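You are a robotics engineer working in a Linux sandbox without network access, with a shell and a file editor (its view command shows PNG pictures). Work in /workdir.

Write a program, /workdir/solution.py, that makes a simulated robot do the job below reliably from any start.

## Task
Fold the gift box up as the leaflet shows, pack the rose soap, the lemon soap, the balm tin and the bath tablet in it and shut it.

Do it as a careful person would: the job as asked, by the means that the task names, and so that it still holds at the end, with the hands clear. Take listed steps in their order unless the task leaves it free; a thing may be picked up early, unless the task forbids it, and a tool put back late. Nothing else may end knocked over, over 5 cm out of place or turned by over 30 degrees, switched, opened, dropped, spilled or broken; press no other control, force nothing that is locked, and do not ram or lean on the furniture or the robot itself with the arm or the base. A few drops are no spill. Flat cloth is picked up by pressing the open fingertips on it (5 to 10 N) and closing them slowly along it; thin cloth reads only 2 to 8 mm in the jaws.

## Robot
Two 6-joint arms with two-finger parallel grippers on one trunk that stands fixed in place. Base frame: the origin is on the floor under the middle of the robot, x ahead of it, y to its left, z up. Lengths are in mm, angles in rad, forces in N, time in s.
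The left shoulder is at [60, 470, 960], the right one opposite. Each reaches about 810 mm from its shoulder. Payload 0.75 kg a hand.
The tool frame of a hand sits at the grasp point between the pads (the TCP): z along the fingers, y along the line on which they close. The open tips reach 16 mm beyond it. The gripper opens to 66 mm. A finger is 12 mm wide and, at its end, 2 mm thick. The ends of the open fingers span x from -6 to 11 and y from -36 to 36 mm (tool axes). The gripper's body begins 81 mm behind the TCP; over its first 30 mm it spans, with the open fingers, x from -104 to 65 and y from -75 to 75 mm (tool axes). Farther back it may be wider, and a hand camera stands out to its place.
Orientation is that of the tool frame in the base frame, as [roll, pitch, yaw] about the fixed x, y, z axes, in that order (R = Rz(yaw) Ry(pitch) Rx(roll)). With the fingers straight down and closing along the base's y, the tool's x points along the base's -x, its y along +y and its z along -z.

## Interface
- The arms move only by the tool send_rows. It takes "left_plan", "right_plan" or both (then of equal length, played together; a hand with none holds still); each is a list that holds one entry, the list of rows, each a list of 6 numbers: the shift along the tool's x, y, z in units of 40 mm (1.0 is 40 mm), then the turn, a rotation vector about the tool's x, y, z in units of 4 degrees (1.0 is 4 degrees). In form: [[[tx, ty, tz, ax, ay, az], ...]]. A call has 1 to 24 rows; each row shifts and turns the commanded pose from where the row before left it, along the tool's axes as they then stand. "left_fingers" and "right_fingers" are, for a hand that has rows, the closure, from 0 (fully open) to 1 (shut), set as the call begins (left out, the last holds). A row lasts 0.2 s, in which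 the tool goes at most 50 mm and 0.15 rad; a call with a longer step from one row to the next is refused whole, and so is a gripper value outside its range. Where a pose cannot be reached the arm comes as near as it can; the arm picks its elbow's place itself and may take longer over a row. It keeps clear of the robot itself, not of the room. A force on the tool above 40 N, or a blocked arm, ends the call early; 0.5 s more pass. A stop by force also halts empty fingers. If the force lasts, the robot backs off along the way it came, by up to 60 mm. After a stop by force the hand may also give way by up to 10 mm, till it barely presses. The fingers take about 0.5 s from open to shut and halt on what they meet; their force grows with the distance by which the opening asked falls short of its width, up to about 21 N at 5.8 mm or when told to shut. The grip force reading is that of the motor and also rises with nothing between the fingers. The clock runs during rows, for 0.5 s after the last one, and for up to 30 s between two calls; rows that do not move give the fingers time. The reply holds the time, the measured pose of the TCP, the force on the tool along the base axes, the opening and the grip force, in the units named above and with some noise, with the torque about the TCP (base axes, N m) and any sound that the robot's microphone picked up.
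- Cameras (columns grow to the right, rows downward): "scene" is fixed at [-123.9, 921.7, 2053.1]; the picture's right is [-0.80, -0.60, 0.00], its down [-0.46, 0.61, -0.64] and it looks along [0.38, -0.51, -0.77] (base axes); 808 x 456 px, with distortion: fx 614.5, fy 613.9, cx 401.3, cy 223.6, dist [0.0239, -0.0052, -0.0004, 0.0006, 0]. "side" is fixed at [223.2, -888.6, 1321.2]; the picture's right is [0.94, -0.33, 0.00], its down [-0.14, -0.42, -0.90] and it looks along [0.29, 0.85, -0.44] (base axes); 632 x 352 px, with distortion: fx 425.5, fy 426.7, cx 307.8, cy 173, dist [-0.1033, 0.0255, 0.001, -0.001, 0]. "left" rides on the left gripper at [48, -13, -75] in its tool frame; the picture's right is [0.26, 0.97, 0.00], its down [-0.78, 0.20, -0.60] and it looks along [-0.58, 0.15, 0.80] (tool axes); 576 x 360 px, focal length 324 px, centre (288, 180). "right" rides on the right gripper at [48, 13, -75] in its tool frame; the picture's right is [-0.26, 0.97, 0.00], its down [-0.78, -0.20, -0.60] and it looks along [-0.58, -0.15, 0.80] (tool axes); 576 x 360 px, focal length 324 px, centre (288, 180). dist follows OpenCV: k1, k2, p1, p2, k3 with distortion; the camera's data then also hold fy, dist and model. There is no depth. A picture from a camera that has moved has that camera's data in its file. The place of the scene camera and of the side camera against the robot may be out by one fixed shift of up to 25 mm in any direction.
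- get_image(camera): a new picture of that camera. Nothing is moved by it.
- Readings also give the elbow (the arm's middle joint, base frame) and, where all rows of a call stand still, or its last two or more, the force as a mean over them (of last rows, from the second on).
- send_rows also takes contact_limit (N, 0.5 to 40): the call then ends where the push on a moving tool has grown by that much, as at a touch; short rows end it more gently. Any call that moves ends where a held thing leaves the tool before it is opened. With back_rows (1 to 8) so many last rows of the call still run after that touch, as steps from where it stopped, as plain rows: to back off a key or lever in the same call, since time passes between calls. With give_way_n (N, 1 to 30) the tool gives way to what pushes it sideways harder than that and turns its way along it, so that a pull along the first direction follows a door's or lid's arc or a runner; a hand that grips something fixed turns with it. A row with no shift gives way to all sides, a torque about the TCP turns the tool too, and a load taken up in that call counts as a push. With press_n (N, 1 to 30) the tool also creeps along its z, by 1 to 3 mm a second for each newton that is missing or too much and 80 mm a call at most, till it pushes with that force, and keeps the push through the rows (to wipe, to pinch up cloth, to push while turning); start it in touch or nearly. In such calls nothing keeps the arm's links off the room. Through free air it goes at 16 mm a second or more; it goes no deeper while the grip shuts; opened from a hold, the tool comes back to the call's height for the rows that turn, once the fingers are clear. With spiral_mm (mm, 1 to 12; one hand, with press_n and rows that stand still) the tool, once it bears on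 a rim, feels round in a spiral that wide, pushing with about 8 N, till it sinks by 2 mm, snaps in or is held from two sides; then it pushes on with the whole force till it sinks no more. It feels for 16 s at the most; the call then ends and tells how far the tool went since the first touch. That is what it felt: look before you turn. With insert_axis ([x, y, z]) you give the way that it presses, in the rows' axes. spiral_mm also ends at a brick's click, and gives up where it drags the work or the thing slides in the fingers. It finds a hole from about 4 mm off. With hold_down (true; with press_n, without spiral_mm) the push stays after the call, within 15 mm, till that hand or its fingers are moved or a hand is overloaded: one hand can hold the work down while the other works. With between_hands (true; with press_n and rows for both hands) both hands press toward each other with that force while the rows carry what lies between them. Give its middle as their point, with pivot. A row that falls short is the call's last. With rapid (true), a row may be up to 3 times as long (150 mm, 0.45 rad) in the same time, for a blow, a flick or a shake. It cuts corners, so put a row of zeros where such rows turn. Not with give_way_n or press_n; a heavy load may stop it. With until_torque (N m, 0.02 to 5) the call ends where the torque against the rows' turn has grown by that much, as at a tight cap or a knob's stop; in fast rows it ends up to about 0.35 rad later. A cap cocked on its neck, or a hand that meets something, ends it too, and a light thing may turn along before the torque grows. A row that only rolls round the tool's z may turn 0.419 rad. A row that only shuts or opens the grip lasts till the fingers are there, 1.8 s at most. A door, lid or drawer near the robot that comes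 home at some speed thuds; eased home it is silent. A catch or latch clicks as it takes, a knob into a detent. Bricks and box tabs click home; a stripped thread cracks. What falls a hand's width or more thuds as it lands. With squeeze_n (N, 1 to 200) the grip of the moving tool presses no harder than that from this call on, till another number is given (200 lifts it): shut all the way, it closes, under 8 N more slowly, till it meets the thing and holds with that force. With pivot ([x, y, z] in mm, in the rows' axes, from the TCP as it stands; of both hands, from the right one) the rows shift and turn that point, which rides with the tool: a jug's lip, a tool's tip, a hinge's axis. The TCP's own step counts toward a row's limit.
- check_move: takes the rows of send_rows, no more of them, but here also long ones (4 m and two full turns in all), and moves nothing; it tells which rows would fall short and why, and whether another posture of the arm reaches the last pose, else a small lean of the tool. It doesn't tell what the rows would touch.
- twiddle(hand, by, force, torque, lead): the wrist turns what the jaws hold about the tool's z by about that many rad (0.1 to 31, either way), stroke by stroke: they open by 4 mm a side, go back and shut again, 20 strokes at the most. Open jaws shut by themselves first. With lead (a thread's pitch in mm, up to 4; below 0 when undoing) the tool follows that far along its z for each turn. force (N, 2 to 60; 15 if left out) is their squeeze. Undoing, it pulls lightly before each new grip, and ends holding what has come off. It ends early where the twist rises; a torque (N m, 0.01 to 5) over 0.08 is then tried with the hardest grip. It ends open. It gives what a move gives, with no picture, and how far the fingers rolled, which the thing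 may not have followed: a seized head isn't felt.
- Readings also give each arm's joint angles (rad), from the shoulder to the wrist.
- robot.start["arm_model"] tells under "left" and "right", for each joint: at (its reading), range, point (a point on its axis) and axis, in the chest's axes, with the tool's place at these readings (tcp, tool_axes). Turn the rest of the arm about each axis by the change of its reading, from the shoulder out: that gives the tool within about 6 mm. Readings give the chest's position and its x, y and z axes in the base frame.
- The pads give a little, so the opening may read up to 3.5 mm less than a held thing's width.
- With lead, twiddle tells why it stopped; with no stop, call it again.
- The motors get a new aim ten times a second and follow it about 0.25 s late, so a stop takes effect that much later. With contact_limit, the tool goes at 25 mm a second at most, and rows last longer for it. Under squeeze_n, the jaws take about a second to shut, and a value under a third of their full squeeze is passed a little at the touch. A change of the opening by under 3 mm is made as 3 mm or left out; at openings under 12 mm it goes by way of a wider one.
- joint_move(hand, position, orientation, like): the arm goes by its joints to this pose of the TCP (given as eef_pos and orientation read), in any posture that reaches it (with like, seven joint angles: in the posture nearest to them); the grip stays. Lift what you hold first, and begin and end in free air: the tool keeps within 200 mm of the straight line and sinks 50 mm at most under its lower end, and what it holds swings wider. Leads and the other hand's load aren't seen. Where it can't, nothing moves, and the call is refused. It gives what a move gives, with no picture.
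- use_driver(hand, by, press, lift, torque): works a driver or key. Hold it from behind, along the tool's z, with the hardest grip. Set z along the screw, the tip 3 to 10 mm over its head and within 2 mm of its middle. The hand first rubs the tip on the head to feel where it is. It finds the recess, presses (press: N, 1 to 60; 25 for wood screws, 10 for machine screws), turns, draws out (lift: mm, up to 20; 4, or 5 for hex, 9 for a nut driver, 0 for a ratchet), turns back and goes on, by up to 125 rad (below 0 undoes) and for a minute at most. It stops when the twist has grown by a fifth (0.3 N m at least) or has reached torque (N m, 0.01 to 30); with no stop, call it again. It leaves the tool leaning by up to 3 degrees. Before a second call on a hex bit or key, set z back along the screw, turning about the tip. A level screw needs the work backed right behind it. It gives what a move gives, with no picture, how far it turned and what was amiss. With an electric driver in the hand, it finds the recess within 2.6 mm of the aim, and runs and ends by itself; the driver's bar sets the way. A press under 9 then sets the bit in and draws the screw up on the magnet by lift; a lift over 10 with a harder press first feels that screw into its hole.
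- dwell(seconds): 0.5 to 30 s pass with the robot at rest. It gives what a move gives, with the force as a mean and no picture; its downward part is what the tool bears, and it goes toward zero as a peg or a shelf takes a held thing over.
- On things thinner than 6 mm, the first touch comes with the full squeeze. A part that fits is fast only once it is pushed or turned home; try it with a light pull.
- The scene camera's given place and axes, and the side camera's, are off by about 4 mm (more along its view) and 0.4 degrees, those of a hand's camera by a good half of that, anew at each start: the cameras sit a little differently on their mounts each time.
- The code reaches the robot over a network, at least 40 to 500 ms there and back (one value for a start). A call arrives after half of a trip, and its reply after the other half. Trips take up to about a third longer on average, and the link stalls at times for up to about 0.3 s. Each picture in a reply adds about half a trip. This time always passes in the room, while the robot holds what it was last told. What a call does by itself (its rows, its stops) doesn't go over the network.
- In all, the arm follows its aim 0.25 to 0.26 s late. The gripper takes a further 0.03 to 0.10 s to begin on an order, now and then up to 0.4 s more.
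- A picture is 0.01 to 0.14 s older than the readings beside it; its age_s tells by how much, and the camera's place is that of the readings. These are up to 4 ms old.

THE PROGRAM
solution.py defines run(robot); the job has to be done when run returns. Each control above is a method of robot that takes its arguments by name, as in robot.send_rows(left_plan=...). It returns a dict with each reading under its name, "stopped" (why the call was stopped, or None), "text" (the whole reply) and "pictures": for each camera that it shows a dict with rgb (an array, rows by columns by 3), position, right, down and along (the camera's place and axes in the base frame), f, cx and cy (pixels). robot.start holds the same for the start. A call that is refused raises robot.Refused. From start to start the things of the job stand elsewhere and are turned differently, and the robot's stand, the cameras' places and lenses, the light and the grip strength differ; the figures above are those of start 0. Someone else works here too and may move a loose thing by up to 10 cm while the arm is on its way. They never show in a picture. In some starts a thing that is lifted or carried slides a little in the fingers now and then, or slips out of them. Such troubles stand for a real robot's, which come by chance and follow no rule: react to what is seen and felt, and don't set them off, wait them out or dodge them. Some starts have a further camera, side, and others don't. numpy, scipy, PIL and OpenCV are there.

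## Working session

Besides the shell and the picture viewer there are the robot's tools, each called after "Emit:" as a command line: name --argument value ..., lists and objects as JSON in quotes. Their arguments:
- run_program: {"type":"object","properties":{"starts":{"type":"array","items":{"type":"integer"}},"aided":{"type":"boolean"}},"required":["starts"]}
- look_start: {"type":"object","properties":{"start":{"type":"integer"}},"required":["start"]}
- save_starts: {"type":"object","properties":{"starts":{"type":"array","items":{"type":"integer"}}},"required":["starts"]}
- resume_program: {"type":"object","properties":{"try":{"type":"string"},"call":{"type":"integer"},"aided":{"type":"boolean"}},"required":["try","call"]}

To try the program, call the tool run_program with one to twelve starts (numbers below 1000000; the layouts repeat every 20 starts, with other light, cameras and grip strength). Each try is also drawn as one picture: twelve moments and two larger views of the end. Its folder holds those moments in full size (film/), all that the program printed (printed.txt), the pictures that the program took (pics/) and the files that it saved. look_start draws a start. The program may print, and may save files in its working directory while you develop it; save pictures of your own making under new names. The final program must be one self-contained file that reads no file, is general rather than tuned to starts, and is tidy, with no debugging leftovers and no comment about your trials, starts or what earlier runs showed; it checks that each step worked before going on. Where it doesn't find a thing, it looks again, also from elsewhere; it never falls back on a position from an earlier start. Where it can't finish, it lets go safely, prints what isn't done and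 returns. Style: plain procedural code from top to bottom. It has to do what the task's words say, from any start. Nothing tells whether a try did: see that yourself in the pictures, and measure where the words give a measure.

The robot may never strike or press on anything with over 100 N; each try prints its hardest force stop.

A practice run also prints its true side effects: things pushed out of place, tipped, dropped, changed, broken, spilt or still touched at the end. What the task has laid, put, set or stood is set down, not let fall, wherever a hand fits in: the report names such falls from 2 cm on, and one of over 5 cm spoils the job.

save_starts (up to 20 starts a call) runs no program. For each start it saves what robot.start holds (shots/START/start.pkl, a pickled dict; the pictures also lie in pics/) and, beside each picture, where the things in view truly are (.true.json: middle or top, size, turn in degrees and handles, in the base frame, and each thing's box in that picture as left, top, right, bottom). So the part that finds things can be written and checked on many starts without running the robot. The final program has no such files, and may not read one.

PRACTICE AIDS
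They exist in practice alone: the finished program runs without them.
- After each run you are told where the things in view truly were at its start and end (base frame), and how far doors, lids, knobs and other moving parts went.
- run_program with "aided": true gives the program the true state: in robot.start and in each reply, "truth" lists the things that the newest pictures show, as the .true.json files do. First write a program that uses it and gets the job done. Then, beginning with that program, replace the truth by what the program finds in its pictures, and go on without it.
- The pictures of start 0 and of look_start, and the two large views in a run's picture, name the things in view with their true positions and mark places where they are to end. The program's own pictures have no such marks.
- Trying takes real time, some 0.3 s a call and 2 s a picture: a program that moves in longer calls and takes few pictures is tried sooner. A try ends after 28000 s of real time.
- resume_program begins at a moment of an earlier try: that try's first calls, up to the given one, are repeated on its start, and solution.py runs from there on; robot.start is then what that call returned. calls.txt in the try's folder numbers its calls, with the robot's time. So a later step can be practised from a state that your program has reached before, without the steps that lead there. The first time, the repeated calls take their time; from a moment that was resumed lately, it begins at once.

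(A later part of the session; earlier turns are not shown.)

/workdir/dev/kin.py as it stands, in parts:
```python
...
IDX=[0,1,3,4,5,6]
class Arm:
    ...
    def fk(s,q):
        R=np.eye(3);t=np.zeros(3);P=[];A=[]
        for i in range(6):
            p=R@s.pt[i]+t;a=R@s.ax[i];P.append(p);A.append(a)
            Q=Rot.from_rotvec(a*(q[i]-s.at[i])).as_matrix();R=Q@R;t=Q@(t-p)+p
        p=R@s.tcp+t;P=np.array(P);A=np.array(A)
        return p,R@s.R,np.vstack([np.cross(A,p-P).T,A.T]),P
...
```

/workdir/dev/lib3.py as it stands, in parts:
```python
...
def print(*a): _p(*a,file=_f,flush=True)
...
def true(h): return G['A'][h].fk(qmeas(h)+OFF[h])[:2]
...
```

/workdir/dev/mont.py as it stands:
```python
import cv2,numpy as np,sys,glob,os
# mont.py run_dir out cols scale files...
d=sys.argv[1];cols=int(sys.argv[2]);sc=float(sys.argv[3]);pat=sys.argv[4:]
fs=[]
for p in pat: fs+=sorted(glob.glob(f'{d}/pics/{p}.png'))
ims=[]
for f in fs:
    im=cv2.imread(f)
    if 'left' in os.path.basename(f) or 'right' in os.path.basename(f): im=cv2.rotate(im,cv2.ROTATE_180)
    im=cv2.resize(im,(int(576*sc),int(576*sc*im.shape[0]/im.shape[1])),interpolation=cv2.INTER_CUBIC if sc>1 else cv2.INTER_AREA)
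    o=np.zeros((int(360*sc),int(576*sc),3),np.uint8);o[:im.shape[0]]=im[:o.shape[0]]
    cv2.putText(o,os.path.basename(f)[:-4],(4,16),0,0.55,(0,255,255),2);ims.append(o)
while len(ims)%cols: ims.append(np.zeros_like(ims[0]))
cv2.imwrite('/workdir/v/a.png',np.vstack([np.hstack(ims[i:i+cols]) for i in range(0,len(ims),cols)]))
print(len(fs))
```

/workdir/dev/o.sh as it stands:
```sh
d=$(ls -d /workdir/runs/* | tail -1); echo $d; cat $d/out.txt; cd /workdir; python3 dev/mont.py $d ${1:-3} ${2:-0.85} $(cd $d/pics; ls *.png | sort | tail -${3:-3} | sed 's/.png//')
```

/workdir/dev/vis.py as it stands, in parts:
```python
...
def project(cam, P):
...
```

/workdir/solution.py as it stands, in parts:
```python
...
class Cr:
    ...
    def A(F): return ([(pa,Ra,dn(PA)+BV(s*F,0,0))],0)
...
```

```bash
cd /workdir; sh dev/o.sh 3 0.8 12
```

```text
/workdir/runs/073_start5
!! None ['heard: click, click']
[381.  -9. 838.]
lemon soap [-31. -31.  12.] -90.0
balm tin [ 30. -32.  12.] -7.0
bath tablet [-30.  30.  12.] -4.0
rose soap [31. 29. 12.] -90.0
== checkpoint packed call 251
l [ 0 79 42] e[ 0 -1  3] F[ 0  5 26] o50  | 380,-8 y0 
r [   0 -182   78] e[-4  0 -6] F[-1 -1 -2] o50  | 380,-8 y0 bw=30 
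r [  0 -76 109] e[-6  2 -7] F[-3 -3  1] o50  | 380,-8 y0 l=41 bw=72 
    bw=72 fw=90 iw=100 l=41 lbe=92 lf=54 lfe=90 llw=91 ls=90 rbe=88 rfe=90 rlw=88 rs=90 wt=80
r [  0 -27  96] e[ -5  -2 -11] F[-3 -4  1] o50  | 380,-8 y0 l=56 bw=91 rbe=90 
    bw=91 fw=90 iw=100 l=56 lbe=92 lf=54 lfe=90 llw=91 ls=90 rbe=90 rfe=90 rlw=88 rs=90 wt=80
r [  0 -13  91] e[ -5  -2 -12] F[-2 -3  2] o50  | 380,-8 y0 l=66 
    bw=91 fw=90 iw=100 l=66 lbe=92 lf=54 lfe=90 llw=91 ls=90 rbe=90 rfe=90 rlw=88 rs=90 wt=80
== checkpoint raised call 261
l [  0 160 110] e[-1 -2 -7] F[ 3 -2 -1] o50  | 380,-8 y0 
    bw=91 fw=90 iw=100 l=66 lbe=92 lf=54 lfe=90 llw=91 ls=90 rbe=90 rfe=90 rlw=88 rs=90 wt=80
l [  0  13 139] e[ 0  1 -6] F[-3  6  1] o66  | 380,-8 y0 
l [  0  37 103] e[ 1  0 -7] F[0 0 1] o66  | 380,-8 y0 l=74 
    bw=91 fw=90 iw=100 l=74 lbe=92 lf=54 lfe=90 llw=91 ls=90 rbe=90 rfe=90 rlw=88 rs=90 wt=80
r [  0 -86  34] e[-4  0 -6] F[-2 -2  2] o50  | 380,-8 y0 
    bw=91 fw=90 iw=100 l=74 lbe=92 lf=54 lfe=90 llw=91 ls=90 rbe=90 rfe=90 rlw=88 rs=90 wt=80
== checkpoint handover call 269
l [ 0 39 99] e[-1  0 -6] F[-3  4  0] o66  | 380,-8 y0 l=66 
l [ 0 39 99] e[ 0  1 -6] F[-2  4 -1] o47  | 380,-8 y0 
    bw=91 fw=90 iw=100 l=66 lbe=92 lf=54 lfe=90 llw=91 ls=90 rbe=90 rfe=90 rlw=88 rs=90 wt=80
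l [ 0 27 94] e[-1 -2 -6] F[-3  9  0] o48 r [  0 -86  34] e[-8  6 -5] F[-2 -6  0] o50  | 380,-1 y1 bw=88 lf=88 
    bw=88 fw=90 iw=100 l=66 lbe=92 lf=88 lfe=90 llw=91 ls=90 rbe=90 rfe=90 rlw=88 rs=90 wt=80
l [ 0 16 89] e[-2 -1 -6] F[-3 14  6] o49 r [  0 -86  34] e[-9  8 -5] F[  0 -10  -1] o50  | 378,3 y1 bw=84 lf=124 l=72 lbe=89 
    bw=84 fw=90 iw=100 l=72 lbe=89 lf=124 lfe=90 llw=91 ls=90 rbe=90 rfe=90 rlw=88 rs=90 wt=80
l [ 0  9 85] e[ 2  1 -4] F[-4 24  8] o50 r [  0 -86  34] e[-5  5 -5] F[ -2 -16  -2] o50  | 380,1 y0 t5 lf=127 l=76 
    bw=84 fw=90 iw=100 l=76 lbe=89 lf=127 lfe=90 llw=91 ls=90 rbe=90 rfe=90 rlw=88 rs=90 wt=80
l [ 0 15 70] e[ 0 -1  0] F[3 9 6] o49 r [  0 -86  34] e[-5  4 -7] F[ -1 -14  -2] o50  | 379,0 y1 t9 bw=86 l=86 llw=89 
    bw=86 fw=90 iw=100 l=86 lbe=89 lf=127 lfe=90 llw=89 ls=90 rbe=90 rfe=90 rlw=88 rs=90 wt=80
l [ 0 18 58] e[ 0  0 -3] F[ 3 12  3] o49 r [  0 -86  34] e[-5  4 -7] F[  0 -15  -2] o50  | 379,-2 y1 t5 l=90 
    bw=86 fw=90 iw=100 l=90 lbe=89 lf=127 lfe=90 llw=89 ls=90 rbe=90 rfe=90 rlw=88 rs=90 wt=80
== checkpoint in call 280
l [ 0 47 63] e[-4 -2 -7] F[ 3 -4  1] o47 r [  0 -86  34] e[-7  5 -7] F[ 0 -1  0] o50  | 373,-4 y1 bw=89 lf=93 l=84 
    bw=89 fw=90 iw=100 l=84 lbe=89 lf=93 lfe=90 llw=89 ls=90 rbe=90 rfe=90 rlw=88 rs=90 wt=80
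l [ 0 49 42] e[-4  1 -7] F[ 2 -3  7] o47  | 373,-4 y1 lf=88 lbe=91 l=92 
    bw=89 fw=90 iw=100 l=92 lbe=91 lf=88 lfe=90 llw=89 ls=90 rbe=90 rfe=90 rlw=88 rs=90 wt=80
l [  0  46 115] e[-2  0 -6] F[ 0  1 -2] o47 r [   0 -120   60] e[-3  0 -5] F[ 3  2 -2] o50  | 373,-4 y1 bw=87 
    bw=87 fw=90 iw=100 l=92 lbe=91 lf=88 lfe=90 llw=89 ls=90 rbe=90 rfe=90 rlw=88 rs=90 wt=80
12
```

View /workdir/runs/073_start5/film.png

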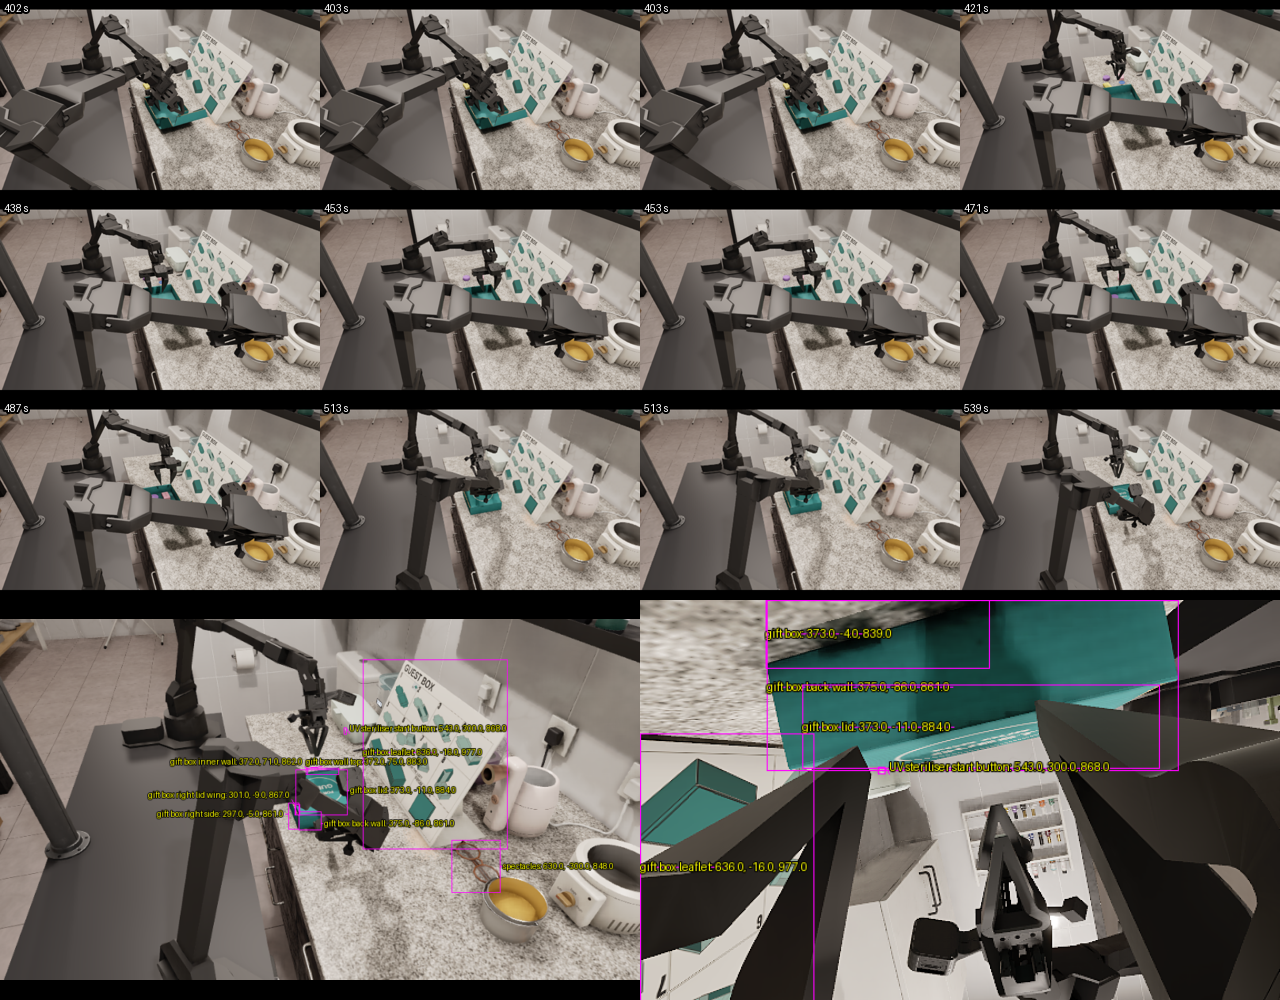

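```bash
cd /workdir; python3 - <<'E'
import json,glob,pickle,numpy as np
for s in range(20):
    T={}
    for f in glob.glob(f'shots/{s}/pics/*.true.json')+glob.glob(f'shots/{s}/*.true.json'):
        d=json.load(open(f));d=d if isinstance(d,list) else d.get('things',d)
        for x in d: T[x['name']]=x
    st=pickle.load(open(f'shots/{s}/start.pkl','rb'))
    b=T['gift box'];c=np.array(b['centre'])
    o=' '.join(f"{n[:9]}({x['centre'][0]-c[0]:.0f},{x['centre'][1]-c[1]:.0f})" for n,x in T.items() if not n.startswith('gift box') or 'leaflet' in n)
    print(s,c,round(b['yaw']%360-180),'side' in st['pictures'],o)
E
cat dev/orth2.py | head -40
```

```text
0 [ 532. -156.  839.] 7 True rose soap(23,331) lemon soa(-81,229) balm tin(-3,241) bath tabl(-64,340)
1 [ 529. -156.  839.] 8 True rose soap(1,319) lemon soa(-76,254) balm tin(28,228) bath tabl(-74,326)
2 [ 384. -102.  839.] 9 True rose soap(60,326) lemon soa(-24,246) balm tin(60,245) bath tabl(-33,338)
3 [ 382. -101.  839.] 4 True rose soap(26,338) lemon soa(-65,247) balm tin(26,242) bath tabl(-75,337) gift box (204,85)
4 [ 335. -254.  839.] 11 True rose soap(58,308) lemon soa(-31,237) balm tin(69,243) bath tabl(-15,337) UV steril(158,404)
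5 [ 410. -100.  839.] 0 True rose soap(31,316) lemon soa(-69,239) balm tin(16,242) bath tabl(-55,324) UV steril(133,400)
6 [ 366. -205.  839.] 4 True rose soap(34,339) lemon soa(-43,247) balm tin(26,244) bath tabl(-45,314) UV steril(127,405)
7 [ 410. -200.  839.] 0 True rose soap(15,333) lemon soa(-55,233) balm tin(29,238) bath tabl(-56,329)
8 [ 506. -102.  839.] 6 True rose soap(28,341) lemon soa(-60,242) balm tin(37,239) bath tabl(-52,320)
9 [332. -98. 839.] -2 True rose soap(72,338) lemon soa(-36,244) balm tin(55,247) bath tabl(-44,326)
10 [ 436. -235.  839.] -4 True rose soap(8,359) lemon soa(-92,283) balm tin(-10,272) bath tabl(-67,357) gift box (200,119)
11 [379. -99. 839.] -16 True rose soap(50,383) lemon soa(-34,269) balm tin(79,274) bath tabl(-31,372)
12 [ 460. -101.  839.] 0 True rose soap(18,332) lemon soa(-57,251) balm tin(13,232) bath tabl(-69,342) UV steril(133,401)
13 [ 388. -149.  839.] -5 True rose soap(54,330) lemon soa(-22,235) balm tin(62,240) bath tabl(-48,323) UV steril(155,399)
14 [ 510. -100.  839.] 0 True rose soap(17,322) lemon soa(-62,219) balm tin(24,234) bath tabl(-59,333)
15 [ 483. -256.  839.] -7 True rose soap(18,314) lemon soa(-74,242) balm tin(8,237) bath tabl(-73,343) UV steril(111,406)
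16 [ 483. -100.  839.] -21 True rose soap(46,317) lemon soa(-30,236) balm tin(73,229) bath tabl(-43,341)
17 [ 383. -158.  839.] -17 True rose soap(67,324) lemon soa(-29,237) balm tin(54,248) bath tabl(-9,343)
18 [397. -53. 839.] -8 True rose soap(28,307) lemon soa(-37,227) balm tin(44,236) bath tabl(-57,323) UV steril(147,403)
19 [ 434. -258.  839.] -16 True rose soap(63,334) lemon soa(-25,242) balm tin(51,247) bath tabl(-12,337)
import sys;sys.path.insert(0,'dev')
from outline import *
ims=[];S=0.55
for s in map(int,sys.argv[1:]):
    d=pickle.load(open(f'shots/{s}/start.pkl','rb'));T=truth(s);c=d['pictures']['scene']
    gy,gx=np.meshgrid(np.arange(700*S,-700*S,-1)/S,np.arange(800*S,50*S,-1)/S)
    u,v=proj(c,np.stack([gx,gy,gx*0+838],-1));im=cv2.remap(c['rgb'],u.astype('f4'),v.astype('f4'),cv2.INTER_CUBIC)[...,::-1].copy()
    for x in range(100,800,100): cv2.line(im,(0,int((800-x)*S)),(12,int((800-x)*S)),(0,255,255));cv2.putText(im,str(x),(14,int((800-x)*S)+4),0,.4,(0,255,255))
    for y in range(-600,700,200): cv2.putText(im,str(y),(int((700-y)*S)-8,im.shape[0]-4),0,.4,(0,255,255))
    cv2.putText(im,str(s),(60,20),0,.7,(0,0,255),2);ims.append(im)
cv2.imwrite('v/a.png',np.vstack([np.hstack(ims[i:i+2]) for i in range(0,len(ims),2)]))
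```

```bash
cd /workdir; cat dev/outline.py; cat > dev/orth3.py <<'E'
import sys,pickle,cv2,numpy as np;sys.path.insert(0,'dev')
from vis import project
ims=[];S=0.36
for s in map(int,sys.argv[1:]):
    d=pickle.load(open(f'shots/{s}/start.pkl','rb'));c={k:(np.array(v) if isinstance(v,list) else v) for k,v in d['pictures']['scene'].items()}
    gy,gx=np.meshgrid(np.arange(650*S,-750*S,-1)/S,np.arange(800*S,120*S,-1)/S)
    uv=project(c,np.stack([gx,gy,gx*0+838],-1));im=cv2.remap(c['rgb'],uv[...,0].astype('f4'),uv[...,1].astype('f4'),cv2.INTER_CUBIC)[...,::-1].copy()
    for x in range(200,800,100): cv2.line(im,(0,int((800-x)*S)),(12,int((800-x)*S)),(0,255,255));cv2.putText(im,str(x),(14,int((800-x)*S)+4),0,.35,(0,255,255))
    for y in range(-600,700,200): cv2.putText(im,str(y),(int((650-y)*S)-8,im.shape[0]-4),0,.35,(0,255,255))
    cv2.putText(im,str(s),(60,20),0,.7,(0,0,255),2);ims.append(im)
while len(ims)%3: ims.append(ims[0]*0)
cv2.imwrite('v/a.png',np.vstack([np.hstack(ims[i:i+3]) for i in range(0,len(ims),3)]))
E
python3 dev/orth3.py 0 1 2 4 6 7 8 10 11 12 14 15 16 17 19
```

```text
import cv2,numpy as np,pickle,json,glob
def proj(c,P):
    d=P-c['position'];z=d@c['along'];x=d@c['right']/z;y=d@c['down']/z
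    if 'dist' in c:
        k1,k2,p1,p2,k3=c['dist'];r=x*x+y*y;s=1+k1*r+k2*r*r+k3*r**3
        x,y=x*s+2*p1*x*y+p2*(r+2*x*x),y*s+p1*(r+2*y*y)+2*p2*x*y
    return c['f']*x+c['cx']-.5,c.get('fy',c['f'])*y+c['cy']-.5
def truth(s):
    T={}
    for f in glob.glob(f'shots/{s}/pics/*.true.json'):
        for t in json.load(open(f))['things']: T[t['name']]=t
    return T
if __name__=='__main__':
    S=3
    gy,gx=np.meshgrid(np.arange(200*S,-340*S,-1)/S,np.arange(150*S,-150*S,-1)/S)
    ims=[]
    for s in range(20):
        d=pickle.load(open(f'shots/{s}/start.pkl','rb'));T=truth(s)
        b=T['gift box'];a=np.radians(b['yaw']-180)
        P=np.stack([b['centre'][0]+np.cos(a)*gx-np.sin(a)*gy,b['centre'][1]+np.sin(a)*gx+np.cos(a)*gy,gx*0+840],-1)
        c=d['pictures']['scene'];u,v=proj(c,P)
        ims.append(cv2.remap(c['rgb'],u.astype('f4'),v.astype('f4'),cv2.INTER_CUBIC))
    def teal(im):
        f=im.astype('f4')+5;return np.clip(((f[...,1]+f[...,2])/2-f[...,0])/((f[...,1]+f[...,2])/2)/0.4,0,1)
    good=[1,2,3,4,5,6,7,9,11,12,18]
    ref=teal(ims[3]);acc=[]
    for s in good:
        W=np.eye(3,dtype='f4')[:2]
        _,W=cv2.findTransformECC(cv2.GaussianBlur(ref,(0,0),8),cv2.GaussianBlur(teal(ims[s]),(0,0),8),W,cv2.MOTION_AFFINE)
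        print(s,W.round(3).tolist());acc.append(W)
    Wm=np.vstack([np.mean(acc,0),[0,0,1]]);Wi=np.linalg.inv(Wm)
    out=[cv2.warpAffine(ims[s],(np.vstack([W,[0,0,1]])@Wi)[:2],ims[s].shape[1::-1],flags=cv2.WARP_INVERSE_MAP|cv2.INTER_LINEAR) for s,W in zip(good,acc)]
    m=np.mean(out,0).astype('u1')[...,::-1].copy()
    cv2.imwrite('v/blank.png',m)
    for y in range(-340,201,20):
        cv2.line(m,((200-y)*S,0),((200-y)*S,900),(0,0,0),1);cv2.putText(m,str(y),((200-y)*S+2,12),0,0.4,(0,0,255))
    for x in range(-140,141,20):
        cv2.line(m,(0,(150-x)*S),(1620,(150-x)*S),(0,0,0),1);cv2.putText(m,str(x),(2,(150-x)*S-2),0,0.4,(0,0,255))
    cv2.imwrite('v/a.png',m)
```

View /workdir/v/a.png

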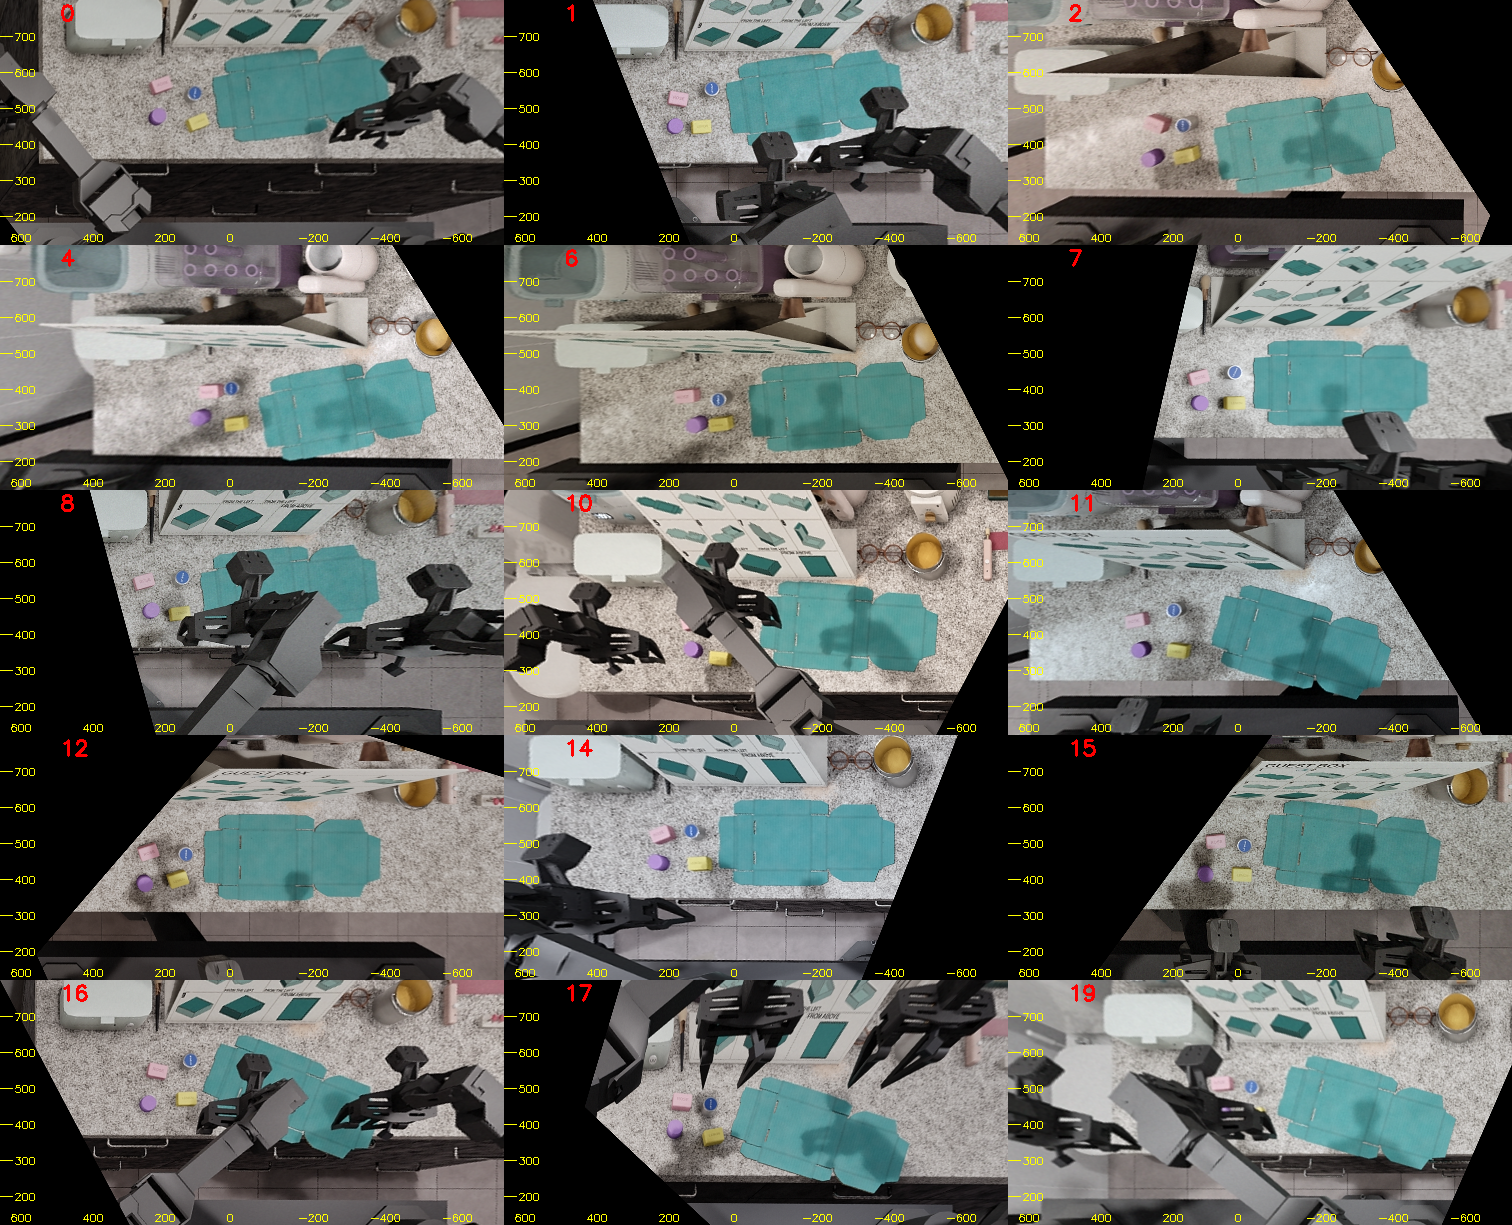

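```bash
cd /workdir; python3 - <<'E'
import pickle,numpy as np,sys
sys.path.insert(0,'dev');from kin import *
np.set_printoptions(precision=3,suppress=True,linewidth=200)
for s in (0,5,15):
    st=pickle.load(open(f'shots/{s}/start.pkl','rb'))
    if s==0: print(st.keys());print(st['arm_model']['left']);print({k:v for k,v in st['pictures']['left'].items() if k!='rgb'})
    for h in ('left','right'):
        a=Arm(st,h);q=np.array(st[h+'_joint angles'])[IDX];p,R,J,P=a.fk(q)
        Rm=Rot.from_euler('xyz',st[h+'_orientation']).as_matrix()
        print(s,h,p-st[h+'_eef_pos'],Rot.from_matrix(R@Rm.T).as_rotvec(),st[h+'_eef_pos'],st[h+'_orientation'])
        p,R,J,P=a.fk(np.zeros(6));
        if h=='left':print(p,R.round(2).tolist(),P.round(1).tolist(),J[3:].T.round(3).tolist())
        c=st['pictures'][h];print('   cam',Rm.T@(np.array(c['position'])-st[h+'_eef_pos']),Rm.T@np.array(c['along']),Rm.T@np.array(c['right']),c['f'],c['cx'],c['cy'])
E
```

```text
dict_keys(['stopped', 'text', 'time_s', 'left_eef_pos', 'left_orientation', 'left_wrist_force', 'left_torque', 'left_opening', 'left_gripper_force', 'left_joint angles', 'left_elbow', 'right_eef_pos', 'right_orientation', 'right_wrist_force', 'right_torque', 'right_opening', 'right_gripper_force', 'right_joint angles', 'right_elbow', 'chest position', 'chest axes', 'pictures', 'arm_model'])
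{'at': [-0.76027, 0.03526, 0.0, 1.46782, -0.0014, 1.66696, -0.75817], 'range': [[-3.05433, 3.05433], [-1.81514, 1.22173], [0.0, 0.0], [0.03491, 3.10669], [-3.05433, 3.05433], [-1.8326, 2.19911], [-3.05433, 3.05433]], 'point': [[60.0, 470.0, -48.1], [60.0, 470.0, 0.0], [60.0, 470.0, 0.0], [110.8, 518.3, 297.7], [255.4, 655.8, 311.2], [327.7, 724.6, 318.0], [325.4, 722.6, 213.3]], 'axis': [[0.0, 0.0, -1.0], [-0.6891, 0.7246, 0.0], [0.0, 0.0, 0.0], [-0.6891, 0.7246, 0.0], [-0.723, -0.6876, -0.0676], [-0.6892, 0.7246, 0.0015], [0.0216, 0.0186, 0.9996]], 'slides': [False, False, False, False, False, False, False], 'tcp': [323.4, 720.9, 118.3], 'tool_axes': [[-0.9998, -0.0029, 0.0209], [-0.0033, 0.9998, -0.0185], [-0.0208, -0.0186, -0.9996]]}
{'position': array([ 276.1,  709.7, 1154.5]), 'right': array([-0.259,  0.966, -0.013]), 'down': array([0.788, 0.22 , 0.576]), 'along': array([ 0.559,  0.139, -0.818]), 'f': 324.1, 'cx': 288.0, 'cy': 180.0, 'age_s': 0.047}
0 left [-0.317  0.23   0.142] [0.002 0.    0.001] [323.4, 720.9, 1078.3] [-3.122, -0.021, -3.138]
[ 119.575  470.045 1759.896] [[1.0, 0.0, -0.0], [-0.0, 1.0, -0.0], [0.0, 0.0, 1.0]] [[60.0, 470.0, 912.0], [60.0, 470.0, 960.1], [119.6, 470.0, 1260.1], [119.6, 470.0, 1460.1], [119.6, 470.0, 1560.1], [119.6, 470.0, 1664.9]] [[0.0, 0.0, -1.0], [-0.0, 1.0, 0.0], [-0.0, 1.0, -0.0], [-0.0, -0.0, -1.0], [-0.0, 1.0, 0.0], [-0.0, 0.0, -1.0]]
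   cam [ 48.93  -12.501 -74.959] [-0.576  0.153  0.803] [ 0.256  0.967 -0.   ] 324.1 288.0 180.0
0 right [-0.203  0.301 -0.512] [-0.001  0.001  0.002] [319.7, -150.3, 1043.1] [-3.129, -0.016, -3.138]
   cam [ 46.658  12.318 -75.124] [-0.576 -0.154  0.803] [-0.255  0.967  0.002] 324.1 288.0 180.0
5 left [ 0.017 -0.519 -0.172] [ 0.    -0.001 -0.001] [334.2, 251.4, 1043.9] [3.129, -0.016, 3.138]
[ 119.609  469.791 1759.506] [[1.0, 0.0, -0.0], [-0.0, 1.0, 0.0], [0.0, -0.0, 1.0]] [[60.1, 469.8, 911.8], [60.1, 469.8, 959.8], [119.6, 469.8, 1259.8], [119.7, 469.9, 1459.8], [119.6, 469.8, 1559.8], [119.7, 469.8, 1664.5]] [[0.0, 0.0, -1.0], [0.0, 1.0, 0.0], [0.0, 1.0, 0.0], [-0.0, -0.0, -1.0], [-0.0, 1.0, -0.0], [-0.0, -0.0, -1.0]]
   cam [ 48.55  -13.229 -74.805] [-0.576  0.153  0.803] [ 0.256  0.967 -0.   ] 324.1 288.0 180.0
5 right [ 0.271 -0.282 -0.904] [-0.001  0.002  0.001] [284.9, -40.8, 1041.9] [-3.122, -0.01, -3.136]
   cam [ 46.471  12.987 -75.108] [-0.576 -0.153  0.803] [-0.256  0.967  0.001] 324.1 288.0 180.0
15 left [0.183 0.006 0.263] [-0.001 -0.001  0.001] [330.9, 125.4, 1042.3] [3.124, -0.014, 3.138]
[ 119.353  469.88  1759.638] [[1.0, 0.0, -0.0], [-0.0, 1.0, -0.0], [0.0, 0.0, 1.0]] [[59.9, 469.9, 911.8], [59.9, 469.9, 959.9], [119.5, 469.8, 1259.9], [119.5, 469.9, 1459.9], [119.5, 470.0, 1559.9], [119.5, 469.9, 1664.6]] [[0.0, 0.0, -1.0], [0.0, 1.0, 0.0], [0.0, 1.0, 0.0], [0.0, -0.0, -1.0], [0.0, 1.0, -0.0], [0.0, 0.0, -1.0]]
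   cam [ 49.201 -13.055 -75.06 ] [-0.578  0.153  0.802] [ 0.256  0.967 -0.   ] 324.1 288.0 180.0
15 right [-0.232  0.13  -0.317] [0.001 0.    0.001] [354.6, -220.8, 1043.5] [-3.129, -0.016, -3.14]
   cam [ 46.781  12.23  -74.921] [-0.577 -0.151  0.803] [-0.256  0.967 -0.002] 324.1 288.0 180.0
```

```bash
mkdir -p /workdir/src; cd /workdir; cat > dev/k2.py <<'E'
from types import SimpleNamespace
import cv2
import numpy as np
from scipy.spatial.transform import Rotation
HANDS = ('left', 'right')
X, Y, Z = np.eye(3)
JOINT_AXES = np.array([-Z, Y, Y, -Z, Y, -Z])
REAL_JOINTS = [0, 1, 3, 4, 5, 6]
def rot(vector):
    return cv2.Rodrigues(np.array(vector, float))[0]
def rotvec(R):
    return Rotation.from_matrix(R).as_rotvec()
def turn(axis, degrees):
    return rot(np.radians(degrees) * axis)
def aim(heading, tilt, roll=0):
    return turn(Z, heading) @ turn(Y, 180 - tilt) @ turn(Z, roll)
def new_arm(start, hand):
    model = start['arm_model'][hand]
    points = np.array([model['point'][i] for i in REAL_JOINTS] + [model['tcp']])
    points[0] = points[1]
    R, links = np.eye(3), []
    for axis, i, link in zip(JOINT_AXES, REAL_JOINTS, np.diff(points, axis=0)):
        R = R @ rot(axis * model['at'][i])
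        links.append(R.T @ link)
    return SimpleNamespace(shoulder=points[0] + start['chest position'], links=np.array(links), limits=np.array(model['range'])[REAL_JOINTS])
def forward(arm, q):
    R, p, points, axes = np.eye(3), arm.shoulder, [], []
    for angle, axis, link in zip(q, JOINT_AXES, arm.links):
        points.append(p)
        axes.append(R @ axis)
        R = R @ rot(axis * angle)
        p = p + R @ link
    return p, R, np.array(points), np.array(axes)
def inverse(arm, p, R, near=None):
    upper, fore = np.linalg.norm(arm.links[1]), arm.links[2, 2] + arm.links[3, 2]
    wrist = p - R[:, 2] * (arm.links[4, 2] + arm.links[5, 2]) - arm.shoulder
    span = np.linalg.norm(wrist)
    bend = np.arccos(np.clip((span ** 2 - upper ** 2 - fore ** 2) / (2 * upper * fore), -1, 1))
    lean = np.arccos(wrist[2] / span) - np.arctan2(fore * np.sin(bend), upper + fore * np.cos(bend))
    crank = np.arctan2(arm.links[1, 0], arm.links[1, 2])
    big = [-np.arctan2(wrist[1], wrist[0]), lean - crank, bend + crank]
    M = rot(-Y * (big[1] + big[2])) @ rot(Z * big[0]) @ R
    small = np.array([-np.arctan2(M[1, 2], M[0, 2]), np.arccos(np.clip(M[2, 2], -1, 1)), -np.arctan2(M[2, 1], -M[2, 0])])
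    flipped = (small * (1, -1, 1) + (0, np.pi, 0)) % (2 * np.pi) - np.pi
    if abs(flipped[0] - (0 if near is None else near[3])) < abs(small[0] - (0 if near is None else near[3])) - 1:
        small = flipped
    q = np.r_[big, small]
    margin = min((q - arm.limits[:, 0]).min(), (arm.limits[:, 1] - q).min(), (upper + fore - span) / 150)
    return q, margin
def gravity(arm, q):
    p, R, points, axes = forward(arm, q)
    centres = [(points[1] + points[2]) / 2, (points[2] + points[4]) / 2, p - 90 * R[:, 2] - 15 * R[:, 0]]
    torque = np.zeros(6)
    for centre, weight, last in zip(centres, (8.8, 7.8, 8.3), (2, 3, 6)):
        torque[:last] += weight / 1000 * np.sum(np.cross(centre - points, -Z) * axes, 1)[:last]
    return torque
def pose(r, h):
    return np.array(r[h + '_eef_pos'], float), Rotation.from_euler('xyz', r[h + '_orientation']).as_matrix()
E
cat dev/k2.py - > solution.py <<'E'
import pickle
def run(robot):
    st=robot.start;A={h:new_arm(st,h) for h in HANDS};LOG=[];S={}
    b=[x for x in st['truth'] if x['name']=='gift box']
    if not b: b=[x for x in robot.get_image(camera='scene')['truth'] if x['name']=='gift box']
    b=b[0];c=np.array(b['centre'],float);c[2]=838;rng=np.random.default_rng(int(c[0]+c[1]*7)%1000)
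    r=st
    def rd(r): return {k:v for k,v in r.items() if k not in('pictures','truth','text')}
    LOG.append(('start',rd(st),b))
    def goq(h,q2):
        a=A[h];q1=S[h]['q'];n=int(np.abs(q2-q1).max()/0.06)+2;rows=[];cp,cR=S[h]['cmd']
        p1,p2=forward(a,q1)[0],forward(a,q2)[0];q=q1;tr=[]
        for i in range(1,n+1):
            qi=q1+(q2-q1)*i/n;p,R=forward(a,qi)[:2];qs,m=inverse(a,p1+(p2-p1)*i/n,R,qi)
            if m>0: qi=qs
            p,R=forward(a,qi)[:2];tv=rotvec(cR.T@R);m=int(max(np.linalg.norm(p-cp)/48,np.linalg.norm(tv)/0.145))+1;dp=(p-cp)/m;tr.append(qi)
            for j in range(m):
                rows.append([float(v) for v in np.r_[cR.T@dp/40,tv/m/np.radians(4)]]);cp,cR=cp+dp,cR@rot(tv/m)
        for i in range(0,len(rows),24):
            r=robot.send_rows(**{h+'_plan':[rows[i:i+24]]})
            if r['stopped'] or 'out of reach' in r['text']:
                LOG.append(('bad',h,r['text']));S[h]=dict(cmd=pose(r,h),q=inverse(a,*pose(r,h))[0]);return None
        S[h]=dict(cmd=(cp,cR),q=q2);LOG.append(('move',h,q1,np.array(tr),rd(r)));return r
    for h in HANDS:
        r=robot.joint_move(hand=h,position=st[h+'_eef_pos'],orientation=st[h+'_orientation'],like=st[h+'_joint angles']);LOG.append(('jm',h,rd(r)))
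        S[h]=dict(cmd=pose(st,h),q=inverse(A[h],*pose(st,h))[0])
    park={h:inverse(A[h],np.array([300,s*480,1100.]),aim(0,0))[0] for h,s in zip(HANDS,(1,-1))}
    for h in HANDS: goq(h,park[h])
    for h,s in zip(HANDS,(1,-1)):
        for k in range(12):
            for t in range(100000):
                R=aim(-s*rng.uniform(20,100),rng.uniform(0,45),0)@np.eye(3);R=R@turn(Z,rng.choice([0,90,-90,180])+rng.uniform(-20,20))
                p=c+[rng.uniform(-140,40),rng.uniform(-300,200),rng.uniform(90,190)]
                q,m=inverse(A[h],p,R);al=R@[-.58,.15*s,.8];e=p+R@[48,0,-75]
                if m<0.08 or al[2]>-0.55 or abs(q[4])<0.35 or q[4]<0: continue
                hit=e+al*(838-e[2])/al[2]-c
                if abs(hit[0])<70 and -230<hit[1]<100 and (p-R[:,2]*100-R[:,0]*104)[0]<c[0]+130: break
            up=np.array([0,0,1060-p[2]]).clip(0);qu,m=inverse(A[h],p+up+[-20,0,0],R,q)
            if m>0 and goq(h,qu) is None: continue
            r=goq(h,q)
            if r is None: continue
            r=robot.dwell(seconds=0.5);LOG.append(('dwell',h,rd(r)))
            LOG.append(('pic',h,robot.get_image(camera=h)['pictures'][h],rd(r)))
            d=rng.normal(size=3);q3,m=inverse(A[h],p+12*d/np.linalg.norm(d),R@rot(rng.normal(size=3)*.03),q)
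            if m>0: goq(h,q3)
            if inverse(A[h],p+up+[-20,0,0],R,q)[1]>0: goq(h,qu)
        goq(h,park[h])
    pickle.dump(LOG,open('log.pkl','wb'))
E
python3 - <<'E'
import sys,pickle;sys.path.insert(0,'/workdir/dev');from k2 import *
st=pickle.load(open('/workdir/shots/5/start.pkl','rb'));a=new_arm(st,'left');print(a.links.round(2),a.shoulder)
print(inverse(a,*pose(st,'left')),st['left_joint angles'])
r=np.random.default_rng(0)
for i in range(5):
    q=np.array([0,.3,1.3,0,1,0])+r.normal(size=6)*.6;print((inverse(a,*forward(a,q)[:2],q)[0]-q).round(4))
print(aim(30,20,10).round(3),(turn(Z,30)@turn(Y,-20)@np.diag([-1.,1,-1])@turn(Z,10)).round(3))
E
```

```text
[[ 0.0000e+00  0.0000e+00  0.0000e+00]
 [ 5.9550e+01 -3.0000e-02  2.9996e+02]
 [ 2.0000e-02  9.0000e-02  2.0002e+02]
 [-4.0000e-02 -1.0000e-01  9.9990e+01]
 [ 3.0000e-02  5.0000e-02  1.0472e+02]
 [-5.0000e-02 -2.0000e-02  9.5020e+01]] [ 60.1 469.8 959.8]
(array([ 6.72753267e-01, -1.50880866e-02,  1.64265562e+00,  4.73723577e-05,
        1.53438585e+00,  6.69057662e-01]), np.float64(0.6647241500882448)) [0.674, -0.014, 0.0, 1.642, 0.0, 1.534, 0.668]
[-0.      0.0001 -0.0002  0.      0.0001 -0.    ]
[ 0.      0.0001 -0.0001 -0.      0.      0.0001]
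[ 0.0001  0.0001 -0.0002 -0.0001  0.0001  0.    ]
[-0.0001  0.0001 -0.0003 -0.0002  0.0002  0.0002]
[ 0.      0.0001 -0.0002 -0.      0.0001 -0.    ]
[[-0.888 -0.351  0.296]
 [-0.312  0.934  0.171]
 [-0.337  0.059 -0.94 ]] [[-0.888 -0.351  0.296]
 [-0.312  0.934  0.171]
 [-0.337  0.059 -0.94 ]]
```

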